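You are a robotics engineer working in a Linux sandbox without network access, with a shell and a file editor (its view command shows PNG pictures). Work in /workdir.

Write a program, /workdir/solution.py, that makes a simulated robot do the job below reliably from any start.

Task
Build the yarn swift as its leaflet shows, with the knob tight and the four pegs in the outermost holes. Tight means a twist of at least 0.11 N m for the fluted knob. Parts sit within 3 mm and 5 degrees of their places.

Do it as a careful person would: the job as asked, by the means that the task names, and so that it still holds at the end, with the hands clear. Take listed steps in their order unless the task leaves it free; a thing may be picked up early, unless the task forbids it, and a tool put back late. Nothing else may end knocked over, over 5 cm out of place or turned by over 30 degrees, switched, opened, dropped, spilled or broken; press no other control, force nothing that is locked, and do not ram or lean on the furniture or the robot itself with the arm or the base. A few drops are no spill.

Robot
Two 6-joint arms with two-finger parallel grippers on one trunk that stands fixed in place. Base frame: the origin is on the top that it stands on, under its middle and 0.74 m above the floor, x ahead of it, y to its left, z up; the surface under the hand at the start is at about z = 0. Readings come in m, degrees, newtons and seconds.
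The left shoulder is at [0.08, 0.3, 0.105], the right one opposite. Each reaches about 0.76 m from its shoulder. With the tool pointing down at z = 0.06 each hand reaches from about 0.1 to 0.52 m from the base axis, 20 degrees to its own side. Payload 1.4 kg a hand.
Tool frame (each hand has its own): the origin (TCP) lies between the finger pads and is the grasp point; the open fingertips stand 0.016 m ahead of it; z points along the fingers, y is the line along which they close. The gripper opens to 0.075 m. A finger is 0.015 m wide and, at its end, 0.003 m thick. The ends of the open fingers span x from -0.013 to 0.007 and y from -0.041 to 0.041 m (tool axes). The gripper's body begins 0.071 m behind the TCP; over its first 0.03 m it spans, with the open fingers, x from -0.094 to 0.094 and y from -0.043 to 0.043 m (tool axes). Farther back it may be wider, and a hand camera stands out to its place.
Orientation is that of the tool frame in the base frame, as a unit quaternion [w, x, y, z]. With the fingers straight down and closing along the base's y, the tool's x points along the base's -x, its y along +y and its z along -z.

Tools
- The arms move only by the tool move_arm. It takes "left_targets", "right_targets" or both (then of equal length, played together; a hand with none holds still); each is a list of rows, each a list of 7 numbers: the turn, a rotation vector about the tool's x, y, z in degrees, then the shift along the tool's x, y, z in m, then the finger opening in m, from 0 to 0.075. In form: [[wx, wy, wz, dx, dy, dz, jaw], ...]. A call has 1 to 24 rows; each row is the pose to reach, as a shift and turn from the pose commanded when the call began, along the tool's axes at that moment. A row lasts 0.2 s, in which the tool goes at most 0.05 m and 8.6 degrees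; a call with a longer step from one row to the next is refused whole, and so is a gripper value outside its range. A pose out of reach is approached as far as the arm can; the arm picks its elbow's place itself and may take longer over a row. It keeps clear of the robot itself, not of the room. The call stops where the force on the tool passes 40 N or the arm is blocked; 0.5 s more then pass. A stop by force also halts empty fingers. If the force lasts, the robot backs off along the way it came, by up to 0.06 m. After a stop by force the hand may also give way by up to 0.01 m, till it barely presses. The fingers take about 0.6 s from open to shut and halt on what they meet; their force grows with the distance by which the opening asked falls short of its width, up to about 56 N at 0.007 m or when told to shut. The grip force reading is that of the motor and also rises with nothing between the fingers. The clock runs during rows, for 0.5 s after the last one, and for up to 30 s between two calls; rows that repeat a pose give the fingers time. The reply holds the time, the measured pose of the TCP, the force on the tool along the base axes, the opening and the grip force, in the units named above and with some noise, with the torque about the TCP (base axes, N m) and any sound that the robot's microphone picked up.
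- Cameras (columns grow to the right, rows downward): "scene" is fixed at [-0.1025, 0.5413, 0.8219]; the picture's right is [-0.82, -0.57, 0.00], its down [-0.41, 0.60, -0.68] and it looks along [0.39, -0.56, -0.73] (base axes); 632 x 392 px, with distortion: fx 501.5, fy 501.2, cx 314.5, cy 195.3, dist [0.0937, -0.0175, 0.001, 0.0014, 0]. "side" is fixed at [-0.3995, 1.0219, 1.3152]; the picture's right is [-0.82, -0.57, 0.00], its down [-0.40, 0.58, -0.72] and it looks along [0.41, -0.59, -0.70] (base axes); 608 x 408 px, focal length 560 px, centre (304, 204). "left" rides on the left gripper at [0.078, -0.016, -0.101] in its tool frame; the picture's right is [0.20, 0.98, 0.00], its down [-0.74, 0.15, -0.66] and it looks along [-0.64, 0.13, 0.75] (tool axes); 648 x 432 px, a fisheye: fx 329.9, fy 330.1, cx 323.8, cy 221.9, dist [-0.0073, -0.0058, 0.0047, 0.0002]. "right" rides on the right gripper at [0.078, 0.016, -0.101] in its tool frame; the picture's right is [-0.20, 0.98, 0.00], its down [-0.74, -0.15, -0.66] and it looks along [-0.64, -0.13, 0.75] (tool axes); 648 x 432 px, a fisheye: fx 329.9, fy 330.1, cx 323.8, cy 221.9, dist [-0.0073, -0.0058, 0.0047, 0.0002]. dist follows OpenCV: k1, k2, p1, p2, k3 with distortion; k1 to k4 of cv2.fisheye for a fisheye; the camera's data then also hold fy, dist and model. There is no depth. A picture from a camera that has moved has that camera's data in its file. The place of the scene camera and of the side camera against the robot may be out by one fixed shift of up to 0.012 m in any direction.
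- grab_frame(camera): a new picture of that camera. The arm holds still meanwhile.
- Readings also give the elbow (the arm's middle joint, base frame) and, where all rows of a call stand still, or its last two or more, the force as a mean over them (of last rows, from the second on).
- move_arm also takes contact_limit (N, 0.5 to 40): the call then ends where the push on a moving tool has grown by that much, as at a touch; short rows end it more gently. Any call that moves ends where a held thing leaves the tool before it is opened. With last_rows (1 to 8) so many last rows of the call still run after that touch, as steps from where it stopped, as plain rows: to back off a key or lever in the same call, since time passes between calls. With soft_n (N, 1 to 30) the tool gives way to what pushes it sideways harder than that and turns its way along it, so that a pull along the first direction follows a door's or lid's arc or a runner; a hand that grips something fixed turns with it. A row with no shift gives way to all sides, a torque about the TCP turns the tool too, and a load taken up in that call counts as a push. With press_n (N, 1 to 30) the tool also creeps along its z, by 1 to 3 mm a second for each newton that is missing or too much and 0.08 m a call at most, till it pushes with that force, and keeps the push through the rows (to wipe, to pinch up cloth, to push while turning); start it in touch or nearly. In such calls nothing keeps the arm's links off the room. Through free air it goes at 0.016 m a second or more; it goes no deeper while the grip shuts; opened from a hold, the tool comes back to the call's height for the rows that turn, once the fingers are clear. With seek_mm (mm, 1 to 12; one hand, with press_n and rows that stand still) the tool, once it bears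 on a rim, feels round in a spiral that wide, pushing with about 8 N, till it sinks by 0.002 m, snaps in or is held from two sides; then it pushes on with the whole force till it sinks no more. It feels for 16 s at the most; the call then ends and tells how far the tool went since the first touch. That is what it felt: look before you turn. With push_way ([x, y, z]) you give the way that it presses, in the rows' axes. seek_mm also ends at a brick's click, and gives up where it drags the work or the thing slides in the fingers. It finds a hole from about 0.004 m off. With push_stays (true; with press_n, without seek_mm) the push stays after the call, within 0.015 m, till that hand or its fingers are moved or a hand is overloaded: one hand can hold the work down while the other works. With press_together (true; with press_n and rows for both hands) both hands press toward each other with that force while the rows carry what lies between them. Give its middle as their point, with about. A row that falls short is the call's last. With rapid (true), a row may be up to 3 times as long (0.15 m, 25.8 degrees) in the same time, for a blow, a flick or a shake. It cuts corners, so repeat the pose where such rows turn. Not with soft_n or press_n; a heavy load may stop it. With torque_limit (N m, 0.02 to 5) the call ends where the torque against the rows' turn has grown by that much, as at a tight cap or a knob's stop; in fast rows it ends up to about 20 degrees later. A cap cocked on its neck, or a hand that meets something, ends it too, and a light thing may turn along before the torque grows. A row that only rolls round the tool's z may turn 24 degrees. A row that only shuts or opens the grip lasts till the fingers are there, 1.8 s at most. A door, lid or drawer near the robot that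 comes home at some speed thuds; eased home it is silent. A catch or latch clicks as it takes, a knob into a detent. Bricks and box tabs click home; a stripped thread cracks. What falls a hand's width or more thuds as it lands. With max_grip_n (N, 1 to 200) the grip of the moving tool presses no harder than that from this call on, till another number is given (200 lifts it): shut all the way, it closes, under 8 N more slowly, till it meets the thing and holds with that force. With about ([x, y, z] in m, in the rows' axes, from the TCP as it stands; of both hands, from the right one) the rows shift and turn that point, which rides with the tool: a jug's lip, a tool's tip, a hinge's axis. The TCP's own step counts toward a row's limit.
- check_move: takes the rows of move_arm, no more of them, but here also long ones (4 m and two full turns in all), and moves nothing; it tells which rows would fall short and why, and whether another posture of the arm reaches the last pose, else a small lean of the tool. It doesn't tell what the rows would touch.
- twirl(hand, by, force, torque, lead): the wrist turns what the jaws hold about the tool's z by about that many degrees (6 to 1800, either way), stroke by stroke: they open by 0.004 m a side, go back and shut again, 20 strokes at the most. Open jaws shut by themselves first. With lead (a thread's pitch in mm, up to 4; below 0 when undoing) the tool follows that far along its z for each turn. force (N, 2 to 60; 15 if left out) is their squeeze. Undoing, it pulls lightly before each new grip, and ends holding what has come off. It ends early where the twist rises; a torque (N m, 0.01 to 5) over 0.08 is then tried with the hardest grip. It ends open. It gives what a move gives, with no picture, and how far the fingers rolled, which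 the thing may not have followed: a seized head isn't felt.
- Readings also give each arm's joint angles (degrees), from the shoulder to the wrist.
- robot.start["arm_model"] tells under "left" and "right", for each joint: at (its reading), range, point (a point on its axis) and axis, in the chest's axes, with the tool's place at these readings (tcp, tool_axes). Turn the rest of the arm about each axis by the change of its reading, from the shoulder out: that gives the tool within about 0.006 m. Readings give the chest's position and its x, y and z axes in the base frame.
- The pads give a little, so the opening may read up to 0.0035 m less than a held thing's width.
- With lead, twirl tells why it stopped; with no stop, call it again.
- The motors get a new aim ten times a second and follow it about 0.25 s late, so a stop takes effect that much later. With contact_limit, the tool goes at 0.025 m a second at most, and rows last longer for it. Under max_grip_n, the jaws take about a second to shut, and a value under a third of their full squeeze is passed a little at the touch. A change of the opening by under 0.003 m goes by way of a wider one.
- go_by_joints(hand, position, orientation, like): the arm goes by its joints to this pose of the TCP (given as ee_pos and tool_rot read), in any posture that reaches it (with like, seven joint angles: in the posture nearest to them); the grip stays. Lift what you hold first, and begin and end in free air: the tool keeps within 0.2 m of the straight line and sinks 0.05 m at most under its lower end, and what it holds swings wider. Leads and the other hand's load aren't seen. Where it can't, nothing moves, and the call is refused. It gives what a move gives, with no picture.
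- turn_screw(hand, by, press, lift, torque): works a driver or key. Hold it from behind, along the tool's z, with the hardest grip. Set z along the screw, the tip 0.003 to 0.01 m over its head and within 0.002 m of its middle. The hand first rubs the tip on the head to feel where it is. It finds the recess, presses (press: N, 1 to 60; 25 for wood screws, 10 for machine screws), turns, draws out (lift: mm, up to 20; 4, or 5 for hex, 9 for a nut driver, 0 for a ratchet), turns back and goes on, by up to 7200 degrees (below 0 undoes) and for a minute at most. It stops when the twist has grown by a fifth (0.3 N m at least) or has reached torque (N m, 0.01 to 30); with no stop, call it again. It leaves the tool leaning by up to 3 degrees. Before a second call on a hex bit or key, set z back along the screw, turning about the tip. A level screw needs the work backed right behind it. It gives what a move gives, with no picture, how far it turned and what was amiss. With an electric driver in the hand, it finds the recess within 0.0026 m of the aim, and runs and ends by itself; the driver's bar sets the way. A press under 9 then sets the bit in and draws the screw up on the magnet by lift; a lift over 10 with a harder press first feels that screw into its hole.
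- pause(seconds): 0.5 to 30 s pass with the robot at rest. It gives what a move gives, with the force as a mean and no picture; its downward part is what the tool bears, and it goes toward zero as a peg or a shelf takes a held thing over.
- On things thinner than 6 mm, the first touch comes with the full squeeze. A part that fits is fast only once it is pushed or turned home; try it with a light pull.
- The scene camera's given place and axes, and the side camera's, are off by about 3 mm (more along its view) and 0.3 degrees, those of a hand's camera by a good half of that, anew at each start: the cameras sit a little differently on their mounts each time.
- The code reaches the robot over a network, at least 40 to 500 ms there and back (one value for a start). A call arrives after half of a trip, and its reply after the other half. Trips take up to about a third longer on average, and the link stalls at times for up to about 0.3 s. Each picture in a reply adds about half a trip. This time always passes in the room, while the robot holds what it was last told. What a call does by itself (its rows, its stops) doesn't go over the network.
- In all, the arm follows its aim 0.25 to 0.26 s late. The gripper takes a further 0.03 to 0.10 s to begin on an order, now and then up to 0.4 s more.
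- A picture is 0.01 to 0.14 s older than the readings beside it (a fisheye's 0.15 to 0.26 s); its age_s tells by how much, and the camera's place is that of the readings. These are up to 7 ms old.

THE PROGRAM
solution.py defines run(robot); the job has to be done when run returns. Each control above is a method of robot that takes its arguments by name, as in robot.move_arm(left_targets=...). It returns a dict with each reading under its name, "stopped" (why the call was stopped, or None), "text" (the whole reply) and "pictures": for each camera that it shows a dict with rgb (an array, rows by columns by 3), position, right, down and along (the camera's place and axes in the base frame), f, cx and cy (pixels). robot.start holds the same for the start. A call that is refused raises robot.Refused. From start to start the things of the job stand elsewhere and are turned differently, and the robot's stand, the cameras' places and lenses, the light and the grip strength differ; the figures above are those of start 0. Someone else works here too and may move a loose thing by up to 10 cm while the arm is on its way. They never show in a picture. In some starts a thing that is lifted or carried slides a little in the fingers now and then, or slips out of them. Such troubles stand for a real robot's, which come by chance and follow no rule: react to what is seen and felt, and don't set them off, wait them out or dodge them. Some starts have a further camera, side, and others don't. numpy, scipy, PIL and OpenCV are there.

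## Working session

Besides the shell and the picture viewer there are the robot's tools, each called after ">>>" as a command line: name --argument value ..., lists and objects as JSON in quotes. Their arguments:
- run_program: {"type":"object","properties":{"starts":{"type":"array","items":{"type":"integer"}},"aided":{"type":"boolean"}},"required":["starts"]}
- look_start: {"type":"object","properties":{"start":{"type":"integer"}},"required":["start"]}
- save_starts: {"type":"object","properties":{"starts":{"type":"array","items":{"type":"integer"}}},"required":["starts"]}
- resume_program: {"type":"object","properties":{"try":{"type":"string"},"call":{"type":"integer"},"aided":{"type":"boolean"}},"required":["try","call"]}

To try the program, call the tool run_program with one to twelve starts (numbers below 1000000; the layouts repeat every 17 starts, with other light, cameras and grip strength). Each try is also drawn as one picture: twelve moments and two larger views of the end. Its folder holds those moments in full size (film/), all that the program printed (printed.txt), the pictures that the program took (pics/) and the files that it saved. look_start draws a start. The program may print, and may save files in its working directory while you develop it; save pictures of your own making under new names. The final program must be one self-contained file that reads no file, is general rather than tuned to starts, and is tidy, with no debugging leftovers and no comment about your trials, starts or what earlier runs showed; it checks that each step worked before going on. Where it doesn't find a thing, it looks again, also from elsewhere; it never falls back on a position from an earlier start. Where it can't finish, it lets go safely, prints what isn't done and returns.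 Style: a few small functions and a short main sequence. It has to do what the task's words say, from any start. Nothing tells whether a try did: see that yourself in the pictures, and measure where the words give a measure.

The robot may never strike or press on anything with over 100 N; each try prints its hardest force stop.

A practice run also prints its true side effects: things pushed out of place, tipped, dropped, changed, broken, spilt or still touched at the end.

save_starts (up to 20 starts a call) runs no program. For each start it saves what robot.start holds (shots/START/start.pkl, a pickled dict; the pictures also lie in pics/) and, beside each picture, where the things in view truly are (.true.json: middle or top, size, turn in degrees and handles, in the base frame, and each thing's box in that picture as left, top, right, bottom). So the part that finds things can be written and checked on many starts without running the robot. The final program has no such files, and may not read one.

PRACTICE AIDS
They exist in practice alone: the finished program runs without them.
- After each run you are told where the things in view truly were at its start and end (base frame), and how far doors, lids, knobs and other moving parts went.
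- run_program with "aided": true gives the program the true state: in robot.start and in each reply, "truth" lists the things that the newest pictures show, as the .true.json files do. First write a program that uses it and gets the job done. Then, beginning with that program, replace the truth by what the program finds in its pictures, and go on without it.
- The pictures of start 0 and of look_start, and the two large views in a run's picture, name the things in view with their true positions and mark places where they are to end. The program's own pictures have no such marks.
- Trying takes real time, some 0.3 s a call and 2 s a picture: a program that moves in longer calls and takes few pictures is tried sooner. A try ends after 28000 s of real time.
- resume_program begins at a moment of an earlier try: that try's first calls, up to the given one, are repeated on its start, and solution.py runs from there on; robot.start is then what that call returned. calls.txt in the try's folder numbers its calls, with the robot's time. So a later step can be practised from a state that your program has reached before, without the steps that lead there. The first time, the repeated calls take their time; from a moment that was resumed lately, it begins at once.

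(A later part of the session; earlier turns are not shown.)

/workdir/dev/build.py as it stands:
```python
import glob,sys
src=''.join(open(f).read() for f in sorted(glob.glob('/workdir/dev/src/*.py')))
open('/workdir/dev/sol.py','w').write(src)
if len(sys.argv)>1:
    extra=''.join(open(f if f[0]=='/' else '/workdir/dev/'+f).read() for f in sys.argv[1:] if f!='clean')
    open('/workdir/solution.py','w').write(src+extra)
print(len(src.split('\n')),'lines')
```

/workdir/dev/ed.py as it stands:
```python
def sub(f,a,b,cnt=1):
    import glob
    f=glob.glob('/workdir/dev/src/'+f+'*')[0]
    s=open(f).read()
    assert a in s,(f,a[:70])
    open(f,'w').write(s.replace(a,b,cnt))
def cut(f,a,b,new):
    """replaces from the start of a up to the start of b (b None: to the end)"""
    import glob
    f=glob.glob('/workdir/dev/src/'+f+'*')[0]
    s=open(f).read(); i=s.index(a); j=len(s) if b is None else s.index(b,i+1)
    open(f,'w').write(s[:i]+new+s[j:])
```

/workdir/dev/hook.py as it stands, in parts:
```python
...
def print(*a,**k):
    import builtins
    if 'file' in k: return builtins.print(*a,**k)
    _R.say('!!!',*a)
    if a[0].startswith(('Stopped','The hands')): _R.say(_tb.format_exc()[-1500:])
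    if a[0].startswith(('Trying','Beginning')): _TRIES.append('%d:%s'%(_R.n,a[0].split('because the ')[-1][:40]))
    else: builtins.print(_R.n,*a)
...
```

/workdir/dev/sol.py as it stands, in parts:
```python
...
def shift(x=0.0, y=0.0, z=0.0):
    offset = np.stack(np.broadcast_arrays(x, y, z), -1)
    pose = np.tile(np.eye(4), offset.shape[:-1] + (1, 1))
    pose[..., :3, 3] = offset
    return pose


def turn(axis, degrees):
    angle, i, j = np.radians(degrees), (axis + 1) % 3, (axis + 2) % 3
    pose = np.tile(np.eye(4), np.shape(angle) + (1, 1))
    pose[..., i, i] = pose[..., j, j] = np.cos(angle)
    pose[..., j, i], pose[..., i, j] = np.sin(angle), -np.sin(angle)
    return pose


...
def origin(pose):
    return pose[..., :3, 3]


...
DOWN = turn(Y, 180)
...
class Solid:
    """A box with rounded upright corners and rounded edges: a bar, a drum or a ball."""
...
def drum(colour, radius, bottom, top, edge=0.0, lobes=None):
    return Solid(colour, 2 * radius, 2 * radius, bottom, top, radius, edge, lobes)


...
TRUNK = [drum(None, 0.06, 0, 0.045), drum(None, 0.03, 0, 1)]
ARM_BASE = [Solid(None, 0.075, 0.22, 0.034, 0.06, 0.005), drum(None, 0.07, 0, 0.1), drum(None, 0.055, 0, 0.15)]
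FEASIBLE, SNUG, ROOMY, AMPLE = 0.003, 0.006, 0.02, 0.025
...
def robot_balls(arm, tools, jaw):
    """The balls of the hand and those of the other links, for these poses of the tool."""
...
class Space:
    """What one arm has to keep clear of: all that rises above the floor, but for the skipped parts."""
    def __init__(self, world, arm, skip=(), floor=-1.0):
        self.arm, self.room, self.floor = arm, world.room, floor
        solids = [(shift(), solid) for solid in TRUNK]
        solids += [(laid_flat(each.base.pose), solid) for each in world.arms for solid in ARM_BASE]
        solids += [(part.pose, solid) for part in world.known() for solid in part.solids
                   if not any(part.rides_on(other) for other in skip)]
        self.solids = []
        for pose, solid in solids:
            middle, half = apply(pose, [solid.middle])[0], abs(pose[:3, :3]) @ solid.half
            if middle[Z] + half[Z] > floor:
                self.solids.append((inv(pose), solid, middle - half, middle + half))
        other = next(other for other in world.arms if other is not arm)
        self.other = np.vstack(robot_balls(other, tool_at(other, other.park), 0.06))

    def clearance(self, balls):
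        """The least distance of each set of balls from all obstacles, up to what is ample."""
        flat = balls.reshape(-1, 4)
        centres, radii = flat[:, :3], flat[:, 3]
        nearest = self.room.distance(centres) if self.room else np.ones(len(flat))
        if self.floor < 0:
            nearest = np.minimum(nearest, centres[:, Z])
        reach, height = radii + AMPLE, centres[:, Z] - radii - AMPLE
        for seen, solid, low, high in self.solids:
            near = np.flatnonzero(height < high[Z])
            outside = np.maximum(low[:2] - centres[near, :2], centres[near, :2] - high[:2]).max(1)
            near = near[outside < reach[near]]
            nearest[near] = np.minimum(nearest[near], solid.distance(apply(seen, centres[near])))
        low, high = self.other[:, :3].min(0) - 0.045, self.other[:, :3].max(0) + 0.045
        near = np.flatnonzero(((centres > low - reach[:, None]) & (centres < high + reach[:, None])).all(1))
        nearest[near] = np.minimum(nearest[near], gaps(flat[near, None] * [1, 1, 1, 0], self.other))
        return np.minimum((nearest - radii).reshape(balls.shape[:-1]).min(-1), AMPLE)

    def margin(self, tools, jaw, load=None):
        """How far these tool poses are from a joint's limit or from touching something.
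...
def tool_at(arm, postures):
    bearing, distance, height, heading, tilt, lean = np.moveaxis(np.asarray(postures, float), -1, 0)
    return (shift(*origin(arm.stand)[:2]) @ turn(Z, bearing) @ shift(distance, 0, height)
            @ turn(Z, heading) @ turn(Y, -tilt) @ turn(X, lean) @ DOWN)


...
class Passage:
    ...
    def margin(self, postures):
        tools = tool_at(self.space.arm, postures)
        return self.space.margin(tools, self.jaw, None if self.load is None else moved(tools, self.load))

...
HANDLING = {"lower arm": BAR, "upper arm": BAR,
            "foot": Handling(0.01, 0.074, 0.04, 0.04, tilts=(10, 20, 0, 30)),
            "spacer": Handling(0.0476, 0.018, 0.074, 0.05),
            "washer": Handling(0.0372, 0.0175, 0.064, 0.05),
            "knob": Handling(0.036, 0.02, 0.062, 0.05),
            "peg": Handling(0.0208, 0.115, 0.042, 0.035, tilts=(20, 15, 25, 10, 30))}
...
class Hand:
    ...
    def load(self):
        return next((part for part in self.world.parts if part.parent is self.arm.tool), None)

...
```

```bash
cd /workdir/dev; python build.py; ls /tmp/w*.pkl; cat off.py | head -40; cat > t_near.py <<'E'
import sys; sys.path.insert(0,'/workdir/dev')
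from off import *
import sol
W=pickle.load(open('/tmp/w11.pkl','rb'))
for a in W.arms: a.park=np.array([a.side*30,0.17,0.2,0,30,0])
W.room=None
for p in W.parts[:7]: p.offset=shift(2,2)@p.offset
NEW=[Solid(None,0.066,0.2,0.036,0.056,0.005),drum(None,0.05,0.036,0.156)]
OLD=sol.ARM_BASE
def best(part,h,tilts,leans,pose,lift):
    grips=np.array([shift(0,0,h)@turn(Y,-t)@turn(X,l)@DOWN for t in tilts for l in leans]); turns=turn(Z,np.arange(0,360,15))
    tools=shift(z=np.array([0,lift]))[:,None,None]@pose@turns[:,None]@grips
    out=[]
    for arm in W.arms:
        m=Space(W,arm,[part],floor=0.003).margin(tools,HANDLING[part.kind].opening).min(0)
        t,g=np.unravel_index(m.argmax(),m.shape); out.append('%3d(t%d l%d h%d)'%(1000*m.max(),tilts[g//len(leans)],leans[g%len(leans)],15*t))
    return ' '.join(out)
for part,h in ((W.spacer,0.018),(W.knob,0.02)):
  for b in (0,30,60,-30):
    for r in (0.07,0.085,0.1,0.115,0.13):
        pose=shift(0.06+r*np.cos(np.radians(b)),-0.3+r*np.sin(np.radians(b)),0); part.offset=pose; s=''
        for base,tilts,leans in ((OLD,(10,20,0,30,-10,-20),(0,)),(NEW,(10,20,0,30,-10,-20),(0,)),(NEW,(10,20,0,30,40,50,-10,-20,-30,-40),(0,)),(NEW,(10,20,0,30,40,50,-10,-20,-30,-40),(0,-15,15))):
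            sol.ARM_BASE=base; s+=' | '+best(part,h,tilts,leans,pose,0.04)
        print(part.kind,b,r,s)
E
OMP_NUM_THREADS=1 OPENBLAS_NUM_THREADS=1 python t_near.py
```

```text
1966 lines
/tmp/w0.pkl
/tmp/w1.pkl
/tmp/w10.pkl
/tmp/w11.pkl
/tmp/w12.pkl
/tmp/w13.pkl
/tmp/w14.pkl
/tmp/w15.pkl
/tmp/w16.pkl
/tmp/w2.pkl
/tmp/w3.pkl
/tmp/w4.pkl
/tmp/w5.pkl
/tmp/w6.pkl
/tmp/w7.pkl
/tmp/w8.pkl
/tmp/w9.pkl
/tmp/w99.pkl
import sys,glob,pickle,json,time
sys.path.insert(0,'/workdir/dev')
import numpy as np, cv2
from sol import *
from vis import save,grid,crop
from PIL import Image
np.set_printoptions(precision=4,suppress=True,linewidth=200)
KIND={'swift foot':'foot','thick spacer':'spacer','nylon washer':'washer','lower swift arm':'lower arm','upper swift arm':'upper arm','swift peg':'peg','fluted knob':'knob','peg block':'block'}
def survey_log(s):
    run=glob.glob(f'/workdir/runs/01[78]_start{s}')[0]
    L=pickle.load(open(run+'/log.pkl','rb'))
    start=pickle.load(open(f'/workdir/shots/{s%17}/start.pkl','rb'))
    pics=[(e[1],e[2]['pictures'][e[1]]) for e in L if e[0]!='move' and e[1]!='scene']
    T=[]
    for e in L:
        for t in e[2].get('truth') or []:
            if not any(t['name']==o['name'] and np.hypot(*(np.array(t['centre'])-o['centre'])[:2])<0.005 for o in T): T.append(t)
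    return start,pics,T
def true_pose(t):
    k=KIND.get(t['name'])
    return shift(*t['centre'][:2],t['foot_top_z'][0])@turn(Z,t['yaw']+(90 if k=='block' else 0))
def draw(view,rgb,traces,k=2):
    im=cv2.resize(rgb,None,fx=k,fy=k,interpolation=cv2.INTER_CUBIC)
    im[cv2.resize(view.clear,None,fx=k,fy=k)<0.5]//=2
    for t in traces:
        for u,a,f in zip(t.pixels,t.agrees(),t.found):
            cv2.circle(im,tuple(int(v) for v in np.round(((u+0.5)*k-0.5)*8)),8 if k>1 else 5,(0,255,0) if a else (255,255,0) if f else (255,0,0),-1,cv2.LINE_AA,3)
    return im
spacer 0 0.07  | -69(t-20 l0 h120) -12(t20 l0 h255) | -69(t-20 l0 h120) -12(t20 l0 h255) | -14(t50 l0 h225) -12(t20 l0 h255) | -12(t-20 l15 h150)  -2(t-40 l-15 h330)
spacer 0 0.085  | -72(t-20 l0 h120) -18(t20 l0 h120) | -72(t-20 l0 h120)  -2(t-20 l0 h315) | -12(t50 l0 h240)  -2(t-20 l0 h315) |   1(t-40 l-15 h30)   9(t-20 l-15 h330)
spacer 0 0.1  | -75(t-20 l0 h75)  -6(t-20 l0 h330) | -75(t-20 l0 h75)   9(t-20 l0 h315) |   0(t50 l0 h240)   9(t-30 l0 h315) |  11(t50 l15 h210)  19(t-20 l-15 h330)
spacer 0 0.115  | -72(t-20 l0 h75)   7(t-20 l0 h330) | -72(t-20 l0 h75)  23(t-20 l0 h315) |  13(t50 l0 h240)  24(t-30 l0 h315) |  13(t50 l15 h225)  25(t0 l-15 h315)
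spacer 0 0.13  | -69(t-20 l0 h75)  21(t-10 l0 h315) | -69(t-20 l0 h75)  25(t-10 l0 h300) |  22(t50 l0 h240)  25(t-40 l0 h285) |  25(t50 l15 h225)  25(t10 l15 h60)
spacer 30 0.07  | -13(t-20 l0 h45) -14(t20 l0 h285) | -13(t-20 l0 h45) -14(t-10 l0 h345) |  -9(t-40 l0 h30) -10(t-40 l0 h0) |  -6(t-40 l-15 h15)  -1(t-40 l-15 h0)
spacer 30 0.085  | -30(t-20 l0 h45) -14(t-20 l0 h0) | -25(t30 l0 h270)   0(t-10 l0 h345) |   0(t-40 l0 h30)   0(t-10 l0 h345) |   6(t-40 l-15 h15)  11(t-30 l-15 h0)
spacer 30 0.1  | -16(t30 l0 h240)  -2(t-20 l0 h0) | -11(t30 l0 h240)  13(t-20 l0 h345) |   4(t50 l0 h225)  13(t-20 l0 h345) |  19(t-40 l-15 h15)  21(t-20 l-15 h0)
spacer 30 0.115  |  -3(t-20 l0 h45)  10(t-20 l0 h0) |   0(t30 l0 h240)  25(t-20 l0 h345) |  17(t50 l0 h225)  25(t-20 l0 h345) |  25(t-40 l-15 h15)  25(t0 l-15 h0)
spacer 30 0.13  |   5(t30 l0 h240)  24(t-20 l0 h0) |  12(t30 l0 h240)  25(t-10 l0 h330) |  25(t50 l0 h225)  25(t-30 l0 h315) |  25(t-30 l-15 h15)  25(t0 l-15 h0)
spacer 60 0.07  | -18(t-20 l0 h45) -14(t20 l0 h315) | -18(t-20 l0 h45) -10(t-10 l0 h15) |  -9(t50 l0 h210) -10(t-10 l0 h15) |  -9(t50 l0 h210)  -9(t-10 l-15 h15)
spacer 60 0.085  | -15(t-20 l0 h45) -10(t-20 l0 h30) | -14(t30 l0 h240)   3(t-10 l0 h15) |   1(t-40 l0 h30)   3(t-10 l0 h15) |   2(t-30 l-15 h15)   3(t-10 l-15 h15)
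spacer 60 0.1  | -10(t30 l0 h225)   1(t-20 l0 h30) |  -5(t30 l0 h240)  12(t-10 l0 h15) |  14(t-40 l0 h30)  12(t-10 l0 h15) |  14(t-30 l-15 h15)  14(t-30 l-15 h15)
spacer 60 0.115  |   0(t30 l0 h225)  15(t-20 l0 h30) |   9(t30 l0 h225)  21(t0 l0 h15) |  25(t-40 l0 h30)  21(t0 l0 h15) |  25(t-40 l0 h30)  25(t-10 l-15 h30)
spacer 60 0.13  |   9(t30 l0 h225)  25(t-20 l0 h30) |  24(t30 l0 h225)  25(t0 l0 h15) |  25(t-30 l0 h30)  25(t0 l0 h15) |  25(t-10 l-15 h15)  25(t0 l0 h15)
spacer -30 0.07  | -122(t10 l0 h0) -19(t30 l0 h60) | -122(t10 l0 h0) -19(t30 l0 h60) | -37(t-40 l0 h135) -14(t-30 l0 h180) | -14(t-30 l15 h150) -10(t-40 l-15 h300)
spacer -30 0.085  | -122(t10 l0 h0) -15(t0 l0 h180) | -122(t10 l0 h0) -15(t0 l0 h180) | -40(t-40 l0 h135)  -8(t-40 l0 h300) | -16(t-30 l15 h150)  -2(t-20 l-15 h300)
spacer -30 0.1  | -122(t10 l0 h0)  -8(t-20 l0 h300) | -122(t10 l0 h0)  -3(t-20 l0 h300) | -27(t50 l0 h255)   4(t-40 l0 h300) | -25(t50 l-15 h270)   7(t-40 l-15 h300)
spacer -30 0.115  | -122(t10 l0 h0)   4(t-20 l0 h300) | -122(t10 l0 h0)   9(t-20 l0 h300) | -22(t50 l0 h270)  15(t-40 l0 h300) | -16(t50 l-15 h285)  20(t-20 l-15 h300)
spacer -30 0.13  | -122(t10 l0 h0)  18(t-20 l0 h300) | -122(t10 l0 h0)  21(t-20 l0 h45) | -80(t-40 l0 h120)  23(t-30 l0 h45) | -16(t50 l-15 h300)  25(t0 l15 h30)
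knob 0 0.07  | -69(t-20 l0 h120) -12(t20 l0 h255) | -69(t-20 l0 h120) -12(t20 l0 h255) | -16(t-40 l0 h45) -12(t20 l0 h255) | -12(t-20 l15 h150)  -3(t-10 l-15 h330)
knob 0 0.085  | -72(t-20 l0 h120) -18(t20 l0 h120) | -72(t-20 l0 h120)  -2(t-20 l0 h315) |  -9(t50 l0 h240)  -1(t-30 l0 h315) |   1(t-40 l-15 h30)   9(t-20 l-15 h330)
knob 0 0.1  | -75(t-20 l0 h75)  -4(t-10 l0 h315) | -75(t-20 l0 h75)   6(t-10 l0 h315) |   3(t50 l0 h240)   6(t-10 l0 h315) |   6(t50 l15 h210)  16(t-10 l-15 h315)
knob 0 0.115  | -72(t-20 l0 h75)   4(t-10 l0 h315) | -72(t-20 l0 h75)  12(t0 l0 h300) |  16(t50 l0 h240)  12(t0 l0 h300) |  16(t50 l0 h240)  23(t-10 l15 h60)
knob 0 0.13  | -69(t-20 l0 h75)   8(t-20 l0 h75) | -69(t-20 l0 h75)  25(t-10 l0 h75) |  22(t50 l0 h255)  25(t-10 l0 h75) |  25(t50 l15 h225)  25(t10 l15 h60)
knob 30 0.07  | -13(t-20 l0 h45) -14(t20 l0 h285) | -13(t-20 l0 h45) -12(t-20 l0 h345) |  -6(t-40 l0 h30) -10(t-40 l0 h0) |  -3(t-40 l-15 h15)  -2(t-10 l-15 h0)
knob 30 0.085  | -30(t-20 l0 h45) -14(t-20 l0 h0) | -25(t30 l0 h270)   1(t-20 l0 h345) |  -1(t50 l0 h225)   1(t-20 l0 h345) |   9(t-40 l-15 h15)  11(t-20 l-15 h0)
knob 30 0.1  | -16(t30 l0 h240)  -2(t-20 l0 h0) | -10(t30 l0 h270)  13(t-20 l0 h345) |   9(t50 l0 h225)  15(t-30 l0 h345) |  22(t-40 l-15 h15)  21(t-20 l-15 h0)
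knob 30 0.115  |  -1(t30 l0 h240)  11(t-10 l0 h345) |   3(t30 l0 h240)  25(t-20 l0 h330) |  21(t50 l0 h225)  25(t-20 l0 h330) |  25(t-40 l-15 h15)  25(t0 l-15 h0)
knob 30 0.13  |   6(t30 l0 h240)  25(t-10 l0 h345) |  18(t30 l0 h240)  25(t-20 l0 h315) |  25(t40 l0 h225)  25(t-20 l0 h315) |  25(t-30 l-15 h15)  25(t0 l-15 h0)
knob 60 0.07  | -18(t-20 l0 h45) -14(t20 l0 h315) | -18(t-20 l0 h45) -10(t-20 l0 h15) | -11(t-40 l0 h30)  -8(t-40 l0 h30) | -10(t-40 l15 h45)  -8(t-40 l0 h30)
knob 60 0.085  | -15(t-20 l0 h45) -12(t-20 l0 h30) | -15(t30 l0 h240)   1(t-10 l0 h15) |  -3(t-40 l0 h30)   1(t-10 l0 h15) |  -1(t-10 l-15 h0)   1(t-10 l0 h15)
knob 60 0.1  | -10(t30 l0 h225)   0(t-10 l0 h15) |  -5(t30 l0 h240)  10(t-10 l0 h15) |   9(t-40 l0 h30)  10(t-10 l0 h15) |  10(t-20 l-15 h15)  11(t-10 l-15 h15)
knob 60 0.115  |   0(t30 l0 h225)  13(t-20 l0 h30) |   9(t30 l0 h225)  19(t0 l0 h15) |  22(t-40 l0 h30)  20(t-30 l0 h30) |  22(t-40 l0 h30)  23(t0 l-15 h30)
knob 60 0.13  |  11(t30 l0 h225)  25(t-20 l0 h30) |  24(t30 l0 h225)  25(t0 l0 h15) |  25(t-30 l0 h30)  25(t0 l0 h15) |  25(t-10 l-15 h15)  25(t0 l0 h15)
knob -30 0.07  | -122(t10 l0 h0) -19(t30 l0 h60) | -122(t10 l0 h0) -19(t30 l0 h60) | -37(t-40 l0 h135) -14(t-30 l0 h180) | -14(t-30 l15 h150) -11(t-20 l-15 h300)
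knob -30 0.085  | -122(t10 l0 h0) -15(t0 l0 h180) | -122(t10 l0 h0) -14(t0 l0 h30) | -36(t50 l0 h255)  -7(t-30 l0 h300) | -16(t-30 l15 h150)  -1(t-10 l-15 h300)
knob -30 0.1  | -122(t10 l0 h0)  -8(t-20 l0 h300) | -122(t10 l0 h0)  -3(t-20 l0 h300) | -21(t50 l0 h255)  -3(t-40 l0 h315) | -21(t50 l0 h255)   0(t-20 l-15 h315)
knob -30 0.115  | -122(t10 l0 h0)  -4(t-20 l0 h300) | -122(t10 l0 h0)  -2(t-20 l0 h315) | -18(t50 l0 h270)   1(t-40 l0 h330) | -13(t50 l-15 h285)   1(t-40 l0 h330)
knob -30 0.13  | -122(t10 l0 h0)   1(t-20 l0 h285) | -122(t10 l0 h0)   1(t-20 l0 h60) | -80(t-40 l0 h120)   1(t40 l0 h270) | -16(t50 l-15 h300)   1(t40 l0 h270)
```

```bash
cd /workdir/dev; cat t_mv.py | head -30; ls ../runs | tail -60 | tr '\n' ' '; cat > t_r.py <<'E'
import sys; sys.path.insert(0,'/workdir/dev')
from off import *
for s in range(17):
    W=pickle.load(open(f'/tmp/w{s}.pkl','rb'))
    print(s,' '.join('%s(%.2f,%.2f r%.3f)'%(p.kind[:3],*origin(p.pose)[:2],min(norm(origin(p.pose)[:2]-origin(a.stand)[:2]) for a in W.arms)) for p in (W.foot,W.spacer,W.washer,W.knob,W.block)))
E
OMP_NUM_THREADS=1 python t_r.py
```

```text
"""true jumps of things between pictures, and true slides in the hand"""
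import sys,glob,pickle,numpy as np
for run in sorted(glob.glob('/workdir/runs/'+sys.argv[1]+'*')):
    try: st,log=pickle.load(open(run+'/log.pkl','rb'))
    except Exception as e: continue
    last={}; out=[]; jaw={'left':1,'right':1}; closed=False
    for i,(m,kw,r) in enumerate([(0,0,st)]+log):
        if m=='move_arm':
            for n in jaw:
                if n+'_targets' in kw and kw[n+'_targets'][-1][6]==0 and r[n+'_gripper_width']>0.005: closed=i
        for t in r.get('truth') or []:
            if t['name'] in('swift peg',) or 'tulip' in t['name'] or sum(u['name']==t['name'] for u in r['truth'])>1 or t['name']=='leaflet': continue
            c=np.array(t['centre'])
            if t['name'] in last:
                j,c0=last[t['name']]
                if np.linalg.norm(c-c0)>0.008 and abs(c[2]-c0[2])<0.003 and c[2]<0.05: out.append((t['name'],j,i,(1000*(c-c0)).round().tolist()))
            last[t['name']]=i,c
    print(run.split('/')[-1],out[:6])
016_start7 017_start17 017_start18 017_start19 017_start20 017_start21 017_start22 018_start23 018_start24 018_start25 018_start26 018_start27 018_start28 018_start29 018_start30 018_start31 018_start32 018_start33 019_start48 020_start34 020_start35 020_start36 020_start37 020_start38 020_start39 020_start40 020_start43 020_start48 020_start49 021_start37 022_start37 023_start51 023_start52 023_start53 023_start54 023_start56 023_start60 024_start54 025_start5 026_start50 026_start52 026_start54 026_start56 027_start52 027_start55 027_start56 027_start57 027_start59 027_start61 027_start63 027_start64 028_start68 028_start70 028_start75 028_start77 028_start78 028_start79 028_start82 028_start83 029_start5 0 foo(0.28,-0.15 r0.264) spa(0.13,-0.18 r0.144) was(0.15,-0.07 r0.251) kno(0.43,-0.21 r0.383) blo(0.19,0.06 r0.269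)
1 foo(0.41,-0.30 r0.348) spa(0.17,-0.43 r0.171) was(0.29,-0.47 r0.289) kno(0.28,-0.34 r0.222) blo(0.25,-0.15 r0.241)
2 foo(0.41,-0.05 r0.431) spa(0.40,-0.20 r0.353) was(0.32,-0.21 r0.278) kno(0.26,0.02 r0.341) blo(0.31,0.15 r0.293)
3 foo(0.35,0.01 r0.404) spa(0.16,-0.01 r0.307) was(0.16,0.15 r0.175) kno(0.50,0.27 r0.439) blo(0.30,0.18 r0.269)
4 foo(0.30,0.19 r0.265) spa(0.19,0.03 r0.304) was(0.33,0.05 r0.369) kno(0.43,-0.21 r0.382) blo(0.33,0.39 r0.288)
5 foo(0.26,-0.03 r0.336) spa(0.41,-0.09 r0.410) was(0.48,-0.12 r0.458) kno(0.36,-0.22 r0.313) blo(0.18,0.12 r0.214)
6 foo(0.40,0.03 r0.431) spa(0.23,0.11 r0.253) was(0.40,-0.23 r0.347) kno(0.18,-0.06 r0.265) blo(0.43,0.20 r0.381)
7 foo(0.26,-0.01 r0.350) spa(0.28,-0.17 r0.251) was(0.36,-0.21 r0.313) kno(0.34,-0.36 r0.288) blo(0.32,0.17 r0.291)
8 foo(0.32,-0.11 r0.321) spa(0.19,-0.18 r0.176) was(0.11,-0.17 r0.139) kno(0.31,-0.28 r0.249) blo(0.35,0.05 r0.378)
9 foo(0.38,0.20 r0.340) spa(0.17,0.17 r0.169) was(0.32,0.02 r0.380) kno(0.22,0.26 r0.165) blo(0.40,0.36 r0.344)
10 foo(0.40,0.00 r0.453) spa(0.32,-0.19 r0.281) was(0.24,0.00 r0.345) kno(0.40,-0.20 r0.353) blo(0.37,0.15 r0.341)
11 foo(0.23,0.00 r0.343) spa(0.19,-0.21 r0.160) was(0.21,-0.13 r0.221) kno(0.50,-0.16 r0.465) blo(0.38,0.15 r0.358)
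12 foo(0.36,0.01 r0.419) spa(0.16,-0.22 r0.122) was(0.43,-0.14 r0.408) kno(0.14,-0.08 r0.235) blo(0.39,0.15 r0.359)
13 foo(0.39,-0.25 r0.336) spa(0.21,-0.25 r0.160) was(0.24,-0.15 r0.233) kno(0.23,-0.32 r0.171) blo(0.29,-0.05 r0.341)
14 foo(0.33,-0.17 r0.296) spa(0.17,-0.19 r0.156) was(0.44,-0.33 r0.386) kno(0.33,-0.33 r0.271) blo(0.18,-0.01 r0.315)
15 foo(0.18,0.15 r0.193) spa(0.12,-0.01 r0.292) was(0.28,0.00 r0.369) kno(0.40,0.09 r0.396) blo(0.41,0.29 r0.350)
16 foo(0.29,-0.12 r0.291) spa(0.35,-0.51 r0.353) was(0.12,-0.20 r0.118) kno(0.24,-0.28 r0.186) blo(0.25,0.07 r0.299)
```

```bash
cd /workdir/dev; OMP_NUM_THREADS=1 timeout 500 python t_mv.py 02[03678]
```

```text
020_start34 [('upper swift arm', 62, 63, [2.0, -45.0, 0.0]), ('fluted knob', 62, 63, [-13.0, -16.0, 0.0]), ('upper swift arm', 63, 64, [-33.0, -99.0, 0.0]), ('fluted knob', 63, 64, [-207.0, -205.0, 0.0]), ('swift foot', 146, 147, [-4.0, 9.0, 0.0]), ('thick spacer', 146, 147, [-3.0, 8.0, 0.0])]
020_start35 []
020_start36 []
020_start37 []
020_start38 []
020_start39 []
020_start40 [('swift foot', 62, 63, [-5.0, -6.0, 2.0]), ('thick spacer', 62, 63, [-6.0, -6.0, 2.0])]
020_start43 []
020_start48 []
020_start49 []
023_start51 []
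023_start52 [('swift foot', 137, 138, [9.0, 26.0, 0.0]), ('thick spacer', 137, 138, [10.0, 26.0, 0.0])]
023_start53 []
023_start54 [('peg block', 226, 227, [-8.0, 1.0, 0.0]), ('swift foot', 333, 334, [34.0, -22.0, 0.0]), ('thick spacer', 333, 334, [33.0, -22.0, 0.0])]
023_start56 [('peg block', 329, 330, [-10.0, 3.0, 0.0]), ('peg block', 403, 404, [-10.0, -2.0, 0.0])]
023_start60 [('fluted knob', 175, 176, [-92.0, 12.0, 0.0])]
026_start50 [('upper swift arm', 36, 37, [23.0, 8.0, 0.0])]
026_start52 []
026_start54 [('swift foot', 29, 30, [-80.0, 29.0, 0.0])]
026_start56 [('lower swift arm', 36, 37, [35.0, 33.0, 1.0])]
027_start52 []
027_start55 []
027_start56 [('lower swift arm', 35, 36, [35.0, 34.0, 1.0])]
027_start57 []
027_start59 []
027_start61 []
027_start63 []
027_start64 [('nylon washer', 159, 160, [-1.0, -56.0, 0.0]), ('nylon washer', 169, 170, [13.0, 19.0, 2.0])]
028_start68 []
028_start70 []
028_start75 []
028_start77 []
028_start78 [('thick spacer', 29, 30, [18.0, -52.0, 0.0]), ('thick spacer', 30, 31, [3.0, -8.0, 0.0]), ('swift foot', 72, 73, [-10.0, -10.0, 1.0]), ('thick spacer', 72, 73, [-10.0, -10.0, 1.0])]
028_start79 [('thick spacer', 29, 30, [-48.0, -55.0, 0.0])]
028_start82 []
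028_start83 []
```

```bash
cd /workdir/dev; python - <<'E'
from ed import *
sub('50','ARM_BASE = [Solid(None, 0.075, 0.22, 0.034, 0.06, 0.005), drum(None, 0.07, 0, 0.1), drum(None, 0.055, 0, 0.15)]','ARM_BASE = [Solid(None, 0.07, 0.2, 0.034, 0.056, 0.005), drum(None, 0.05, 0.034, 0.156)]')
sub('50','''        self.other = np.vstack(robot_balls(other, tool_at(other, other.park), 0.06))
''','''        self.other = np.vstack(robot_balls(other, tool_at(other, other.park), 0.06)) + [0, 0, 0, 0.02]
''')
sub('50','low, high = self.other[:, :3].min(0) - 0.045, self.other[:, :3].max(0) + 0.045','low, high = self.other[:, :3].min(0) - 0.065, self.other[:, :3].max(0) + 0.065')
E
python build.py; export OMP_NUM_THREADS=1 OPENBLAS_NUM_THREADS=1; (python t_dry.py "range(0,9)" > /tmp/d1.txt 2>&1 & python t_dry.py "range(9,17)" > /tmp/d2.txt 2>&1; wait); cat /tmp/d1.txt /tmp/d2.txt
```

```text
1966 lines
0 R:spa | L:low | R:upp | R:was | R:kno stroke180 | R:peg | R:peg | L:peg | R:peg calls 135 t 20
1 R:spa | mv80 R:kno R:foo R:low DRAG[17 -9 0 m8] R:was | R:upp | R:was | R:kno stroke180 | R:peg | R:peg | R:peg | R:peg calls 157 t 35
2 R:spa | mv87 R:foo L:low | R:upp | R:was | R:kno stroke180 | L:peg | L:peg | R:peg | R:peg calls 146 t 44
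3 L:spa | mv15 R:foo L:low | R:upp | R:was | L:kno stroke120 | L:peg | L:peg | L:peg | L:peg R:peg calls 158 t 52
4 L:spa | L:low | L:upp | L:was | R:kno L:kno stroke180 | L:peg | L:peg | L:peg | L:peg calls 141 t 57
5 DRAG[31 -29 -2 m16] L:low R:spa | mv30 R:foo L:low L13 | R:upp | R:was | R:kno stroke180 | L:peg | R:peg | R:peg | L:peg calls 156 t 58
6 L:spa | mv94 L:foo L:low | L:upp | R:was | R:kno stroke120 | L:peg | L:peg | L:peg | L:peg R:peg calls 154 t 55
7 R:spa | L:low | R:upp | R:was | R:kno stroke180 | L:peg | L:peg | L:peg | R:peg calls 134 t 44
8 R:spa | L:low | R:upp | R:was | R:kno stroke180 | L:peg | R:peg | L:peg | R:peg calls 135 t 18
9 L:spa | mv45 L:foo L:low | L:upp | L:was | L:kno stroke180 | L:peg | L:peg | L:peg | L:peg calls 138 t 21
10 R:spa | mv45 R:foo L:low | R:upp | R:was | R:kno stroke120 | L:peg | L:peg | L:peg | L:peg R:peg calls 155 t 44
11 R:spa | mv33 L:foo L:low | R:upp | R:was | R:kno stroke180 | L:peg | L:peg | R:peg | L:peg calls 145 t 24
12 R:spa | mv80 R:foo L:low | R:upp | R:was | R:kno stroke120 | L:peg | L:peg | L:peg | R:peg calls 144 t 49
13 R:spa | mv42 R:foo L:low R:low | R:upp | R:was | R:kno stroke180 | R:peg | R:peg | R:peg | R:peg calls 152 t 54
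14 R:spa | R:low | R:upp | R:was | R:kno stroke180 | R:peg | R:peg | L:peg | R:peg calls 133 t 23
15 L:spa | L:low | R:upp | L:was | L:kno stroke180 | L:peg | L:peg | L:peg | L:peg calls 135 t 23
16 DRAG[25 9 2 m18] R:upp DRAG[16 10 0 m19] R:was R:spa | mv117 R:foo L:low | R:upp | R:was | R:kno stroke180 | L:peg | R:peg | L:peg | R:peg calls 162 t 51
```

```bash
cd /workdir/dev; python build.py hook.py; cp sol.py versions/v07.py; cat hook.py
```

```text
1966 lines


# ================================================================ development hook
import pickle as _pickle, time as _time, traceback as _tb, inspect as _inspect
_KIND={'swift foot':'foot','thick spacer':'spacer','nylon washer':'washer','lower swift arm':'lower arm','upper swift arm':'upper arm','swift peg':'peg','fluted knob':'knob','peg block':'block'}
_MID={'foot':0.045,'spacer':0.011,'washer':0.004,'lower arm':0.01,'upper arm':0.01,'peg':0.0627,'knob':0.013,'block':0.012}
class _Limit(BaseException): pass
class _Rec:
    def __init__(s,robot):
        s.robot,s.start,s.Refused,s.log,s.n,s.last,s.truth=robot,robot.start,robot.Refused,[],0,robot.start,None
        s.f=open('trace.txt','w'); s.t0=_time.time()
    def _do(s,name,kw):
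        if s.n>850 or _time.time()-s.t0>3600: raise _Limit('call limit')
        r=getattr(s.robot,name)(**kw); s.n+=1
        s.log.append((name,kw,{k:({c:{a:b for a,b in p.items() if a!='rgb'} for c,p in v.items()} if k=='pictures' else v) for k,v in r.items()}))
        if name=='move_arm': s.last=r
        else: s.truth=r.get('truth')
        return r
    def move_arm(s,**kw): return s._do('move_arm',kw)
    def grab_frame(s,**kw): return s._do('grab_frame',kw)
    def say(s,*a): print('%3d %5.0f'%(s.n,s.last.get('time_s',0)),*a,file=s.f,flush=True)
_v=lambda x,k=1000,f='%.1f':'['+' '.join(f%(k*a) for a in np.ravel(x))+']'
def _where(): return '>'.join([f.function for f in _inspect.stack(0)[2:9] if f.function in('survey','search','pick','drag','align','slide_down','plug_in','check_seat','recover','turn_knob','park','travel','settle','set_jaw','rise')][::-1])
_send,_look,_run,_pick,_put,_find,_recover=Hand.send,Hand.look,run,pick,put,World.find,recover
def _send2(h,joints,**o):
    r=_send(h,joints,**o); R=h.robot; n=h.arm.name; L=R.last
    extra=[l for l in L['text'].split('\n') if any(w in l for w in ('leant','sound','heard','reach','thud','click','crack'))]
    R.say(n[0],_where(),len(joints),'tcp',_v(origin(h.pose)),'lag',_v(joints[-1]-h.arm.joints,1),'miss',_v(origin(link_poses(h.arm.joints)[-1])-origin(link_poses(joints[-1]-h.bias)[-1])),'w %.1f'%(1000*h.width),*(['tq',_v(L[n+'_wrist_torque'],1,'%.2f')] if 'knob' in _where() else []),r or '',*extra)
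    return r
def _errors(h,parts):
    out=[]
    for p in parts:
        c=apply(p.pose,[[0,0,_MID[p.kind]]])[0]; T=[t for t in h.robot.truth or [] if _KIND.get(t['name'])==p.kind]
        if T:
            t=min(T,key=lambda t:norm(c-t['centre'])); out.append('%s err %s tilt %.1f/%s'%(p.kind,_v(c-t['centre']),np.degrees(np.arccos(min(1,p.pose[2,2]))),t.get('tilt'))+(' yaw %.1f'%(wrap(2*(heading_of(p.pose)-t['yaw']))/2) if 'arm' in p.kind else ''))
    return out
def _look2(h):
    W=h.world; W.debug=None; _look(h); T=h.traces
    sh=' '.join('%s%s%d/%d'%(p.kind[:3],'*' if p is h.load else '',100*share(of_part(T,p)),support(of_part(T,p))[1]) for p in W.parts if of_part(T,p))
    P=[p for p in dict.fromkeys(_FOCUS) if p.rides_on(W.table) and p is not W.table]
    ex=[]
    if h.load:
        ex=[W.debug or '','inhand',_v(origin(h.load.offset))]
        if _SEAT: ex+=['off',_v(origin(h.load.pose)-origin(_SEAT[0].pose))]
    h.robot.say('  LOOK',_where(),sh,*ex,*_errors(h,P))
_FOCUS=[];_SEAT=[];_TRIES=[]
def _pick2(hand,part,grip):
    _FOCUS[:]=[part]; _SEAT[:]=[]
    hand.robot.say('=== PICK',part.kind,hand.arm.name,_v(origin(part.pose)),'posture',_v(posture_of(hand.arm,part.pose@grip),1,'%.2f')); return _pick(hand,part,grip)
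def _put2(hand,part,seat):
    _FOCUS[:]=[part,seat.parent]; _SEAT[:]=[seat]
    hand.robot.say('=== PUT',part.kind,hand.arm.name,_v(origin(seat.pose)),'posture',_v(posture_of(hand.arm,seat.pose@inv(part.offset)),1,'%.2f')); return _put(hand,part,seat)
_drag=drag
def drag(world,hands,part,end):
    _FOCUS[:]=[part]; _SEAT[:]=[]; _R.say('=== DRAG',part.kind,_v(origin(part.pose)),'by',_v(to_twist(inv(part.pose)@end)*[1000,1000,1000,1,1,1],1)); return _drag(world,hands,part,end)
_choose_site=choose_site
def choose_site(W):
    _U[:]=[]; s=_choose_site(W); _R.say('  SITE %.2f/%d'%(min(_U or [0]),len(_U)),_v(origin(s)-origin(W.foot.pose))); return s
_U=[]; _site_unease=site_unease
def site_unease(W,site):
    _U.append(_site_unease(W,site)); return _U[-1]
_try_place,_second_guess=World.try_place,World.second_guess
def _try_place2(W,*a):
    _U.append(_try_place(W,*a)); return _U[-1]
def _second_guess2(W,part,*a):
    before=part.offset; _second_guess(W,part,*a); t=to_twist(inv(before)@part.offset)
    if norm(t)>1e-6: W.debug='GUESS '+_v(t*[1000,1000,1000,1,1,1],1,'%.0f')
World.try_place,World.second_guess=_try_place2,_second_guess2
_turn_knob=turn_knob
def turn_knob(hand,*a):
    world=hand.world; _FOCUS[:]=[world.knob,world.foot,world.lower]; r=_turn_knob(hand,*a); _R.say('  TWIST %.2f knob z %.1f'%(r,1000*origin(world.knob.offset)[2])); return r
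def _find2(W,part,views):
    _U[:]=[]; r=_find(W,part,views); _R.say('  FIND',part.kind,r,len(views),_v(_U,1,'%.2f'),_v(origin(part.pose))); return r
Hand.send,Hand.look,pick,put,World.find=_send2,_look2,_pick2,_put2,_find2
def print(*a,**k):
    import builtins
    if 'file' in k: return builtins.print(*a,**k)
    _R.say('!!!',*a)
    if a[0].startswith(('Stopped','The hands')): _R.say(_tb.format_exc()[-1500:])
    if a[0].startswith(('Trying','Beginning')): _TRIES.append('%d:%s'%(_R.n,a[0].split('because the ')[-1][:40]))
    else: builtins.print(_R.n,*a)
def run(robot):
    global _R
    _R=_Rec(robot); t0=_time.time()
    try: _run(_R)
    except BaseException: print(_tb.format_exc()[-300:])
    st={k:({c:dict(p) for c,p in v.items()} if k=='pictures' else v) for k,v in robot.start.items()}
    _pickle.dump((st,_R.log),open('log.pkl','wb'))
    print('retries %d'%len(_TRIES),*_TRIES[:3],'calls',_R.n,'sim %.0f'%_R.last.get('time_s',0),'real %.0f'%(_time.time()-t0))
```

>>> run_program --starts '[79,60,75]' --aided true

```text
start 79: the program ran to its end; ended at 1106 s after 546 calls; force stops 0; side effects: none; picture: runs/030_start79/film.png
truly, at the start (base frame, m): swift foot middle [0.227, 0.0, 0.045], turned 176.0 degrees; thick spacer middle [0.194, -0.211, 0.011], turned 31.0 degrees; nylon washer middle [0.206, -0.134, 0.004], turned 72.0 degrees; lower swift arm middle [0.417, 0.286, 0.01], turned 4.0 degrees; upper swift arm middle [0.414, -0.219, 0.01], turned -96.0 degrees; swift peg middle [0.319, 0.139, 0.072], turned -82.0 degrees; swift peg middle [0.363, 0.145, 0.072], turned -82.0 degrees; swift peg middle [0.408, 0.152, 0.072], turned -82.0 degrees; swift peg middle [0.452, 0.159, 0.072], turned -82.0 degrees; fluted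 knob middle [0.504, -0.158, 0.013], turned -52.0 degrees; tulip bloom middle [0.4, 0.45, 0.02], turned -90.0 degrees; peg block middle [0.386, 0.149, 0.012], turned -82.0 degrees; tulip bloom middle [0.3, 0.45, 0.02], turned -90.0 degrees; tulip bloom middle [0.35, 0.525, 0.02], turned -90.0 degrees; tulip bloom middle [0.45, 0.525, 0.02], turned -90.0 degrees; tulip bloom middle [0.25, 0.525, 0.02], turned -90.0 degrees
truly, at the end (base frame, m): swift foot middle [0.21, 0.035, 0.045], turned 162.0 degrees; thick spacer middle [0.21, 0.035, 0.037], turned 17.0 degrees; nylon washer middle [0.21, 0.035, 0.072], turned 63.0 degrees; lower swift arm middle [0.21, 0.035, 0.058], turned -116.0 degrees; upper swift arm middle [0.21, 0.035, 0.058], turned -27.0 degrees; swift peg middle [0.121, -0.144, 0.116], turned -102.0 degrees; swift peg middle [0.388, -0.056, 0.116], turned -131.0 degrees; swift peg middle [0.299, 0.214, 0.116], turned -71.0 degrees; swift peg middle [0.032, 0.126, 0.116], turned 168.0 degrees; fluted knob middle [0.21, 0.035, 0.09], turned 18.0 degrees; tulip bloom middle [0.25, 0.525, 0.02], turned -90.0 degrees; tulip bloom middle [0.3, 0.45, 0.02], turned -90.0 degrees; tulip bloom middle [0.35, 0.525, 0.02], turned -90.0 degrees; tulip bloom middle [0.4, 0.45, 0.02], turned -90.0 degrees; tulip bloom middle [0.45, 0.525, 0.02], turned -90.0 degrees; soil pad middle [0.245, 0.75, 0.026], turned -90.0 degrees
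545 The yarn swift is built.
546 retries 3 127:upper arm does not lie well in the hand. 187:knob is not where it was. 492:peg does not find its hole. calls 546 sim 1106 real 1583

start 60: the program ran to its end; ended at 761 s after 432 calls; force stops 0; side effects: none; picture: runs/030_start60/film.png
truly, at the start (base frame, m): swift foot middle [0.384, 0.199, 0.045], turned -97.0 degrees; thick spacer middle [0.165, 0.17, 0.011], turned -151.0 degrees; nylon washer middle [0.316, 0.022, 0.004], turned 84.0 degrees; lower swift arm middle [0.45, 0.531, 0.01], turned 12.0 degrees; upper swift arm middle [0.256, -0.139, 0.01], turned -18.0 degrees; swift peg middle [0.332, 0.372, 0.072], turned -99.0 degrees; swift peg middle [0.376, 0.365, 0.072], turned -99.0 degrees; swift peg middle [0.421, 0.358, 0.072], turned -99.0 degrees; swift peg middle [0.465, 0.351, 0.072], turned -99.0 degrees; fluted knob middle [0.222, 0.267, 0.013], turned -161.0 degrees; tulip bloom middle [0.3, 0.65, 0.02], turned -90.0 degrees; tulip bloom middle [0.25, 0.725, 0.02], turned -90.0 degrees; tulip bloom middle [0.35, 0.725, 0.02], turned -90.0 degrees; tulip bloom middle [0.4, 0.65, 0.02], turned -90.0 degrees; tulip bloom middle [0.45, 0.725, 0.02], turned -90.0 degrees; peg block middle [0.399, 0.361, 0.012], turned -99.0 degrees
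truly, at the end (base frame, m): swift foot middle [0.345, 0.216, 0.045], turned -94.0 degrees; thick spacer middle [0.345, 0.217, 0.037], turned -148.0 degrees; nylon washer middle [0.345, 0.217, 0.072], turned 95.0 degrees; lower swift arm middle [0.345, 0.216, 0.058], turned -49.0 degrees; upper swift arm middle [0.345, 0.216, 0.058], turned 41.0 degrees; swift peg middle [0.194, 0.084, 0.116], turned 175.0 degrees; swift peg middle [0.214, 0.367, 0.116], turned -94.0 degrees; swift peg middle [0.475, 0.065, 0.116], turned -34.0 degrees; swift peg middle [0.495, 0.348, 0.116], turned -94.0 degrees; fluted knob middle [0.345, 0.216, 0.09], turned 169.0 degrees; tulip bloom middle [0.3, 0.65, 0.02], turned -90.0 degrees; peg block middle [0.397, 0.362, 0.012], turned -99.0 degrees; tulip bloom middle [0.25, 0.725, 0.02], turned -90.0 degrees; tulip bloom middle [0.4, 0.65, 0.02], turned -90.0 degrees; tulip bloom middle [0.35, 0.725, 0.02], turned -90.0 degrees; tulip bloom middle [0.45, 0.725, 0.02], turned -90.0 degrees
431 The yarn swift is built.
432 retries 0 calls 432 sim 761 real 1260

start 75: the program ran to its end; ended at 1132 s after 541 calls; force stops 0; side effects: none; picture: runs/030_start75/film.png
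truly, at the start (base frame, m): swift foot middle [0.265, -0.014, 0.045], turned -67.0 degrees; thick spacer middle [0.278, -0.169, 0.011], turned -12.0 degrees; nylon washer middle [0.362, -0.205, 0.004], turned 21.0 degrees; lower swift arm middle [0.408, 0.359, 0.01], turned 4.0 degrees; upper swift arm middle [0.459, -0.185, 0.01], turned -88.0 degrees; swift peg middle [0.255, 0.175, 0.072], turned -93.0 degrees; swift peg middle [0.3, 0.172, 0.072], turned -93.0 degrees; swift peg middle [0.345, 0.17, 0.072], turned -93.0 degrees; swift peg middle [0.39, 0.167, 0.072], turned -93.0 degrees; fluted knob middle [0.346, -0.355, 0.013], turned -147.0 degrees; peg block middle [0.323, 0.171, 0.012], turned -93.0 degrees; tulip bloom middle [0.4, 0.45, 0.02], turned -90.0 degrees; tulip bloom middle [0.3, 0.45, 0.02], turned -90.0 degrees; tulip bloom middle [0.35, 0.525, 0.02], turned -90.0 degrees; tulip bloom middle [0.45, 0.525, 0.02], turned -90.0 degrees; tulip bloom middle [0.25, 0.525, 0.02], turned -90.0 degrees
truly, at the end (base frame, m): swift foot middle [0.275, -0.009, 0.045], turned -81.0 degrees; thick spacer middle [0.275, -0.01, 0.037], turned -31.0 degrees; nylon washer middle [0.275, -0.01, 0.072], turned 13.0 degrees; lower swift arm middle [0.276, -0.01, 0.058], turned 27.0 degrees; upper swift arm middle [0.276, -0.01, 0.058], turned -63.0 degrees; swift peg middle [0.365, -0.189, 0.116], turned -138.0 degrees; swift peg middle [0.098, -0.101, 0.116], turned -123.0 degrees; swift peg middle [0.185, 0.169, 0.116], turned -108.0 degrees; swift peg middle [0.453, 0.082, 0.116], turned -93.0 degrees; fluted knob middle [0.275, -0.009, 0.09], turned -149.0 degrees; tulip bloom middle [0.3, 0.45, 0.02], turned -90.0 degrees; tulip bloom middle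 [0.35, 0.525, 0.02], turned -90.0 degrees; tulip bloom middle [0.4, 0.45, 0.02], turned -90.0 degrees; tulip bloom middle [0.45, 0.525, 0.02], turned -90.0 degrees; soil pad middle [0.245, 0.75, 0.026], turned -90.0 degrees; peg block middle [0.322, 0.171, 0.012], turned -93.0 degrees
540 The yarn swift is built.
541 retries 3 446:left arm was stopped (left hand out of r 448:left arm was stopped (left hand out of r 450:left arm was stopped (left hand out of r calls 541 sim 1132 real 1673
```

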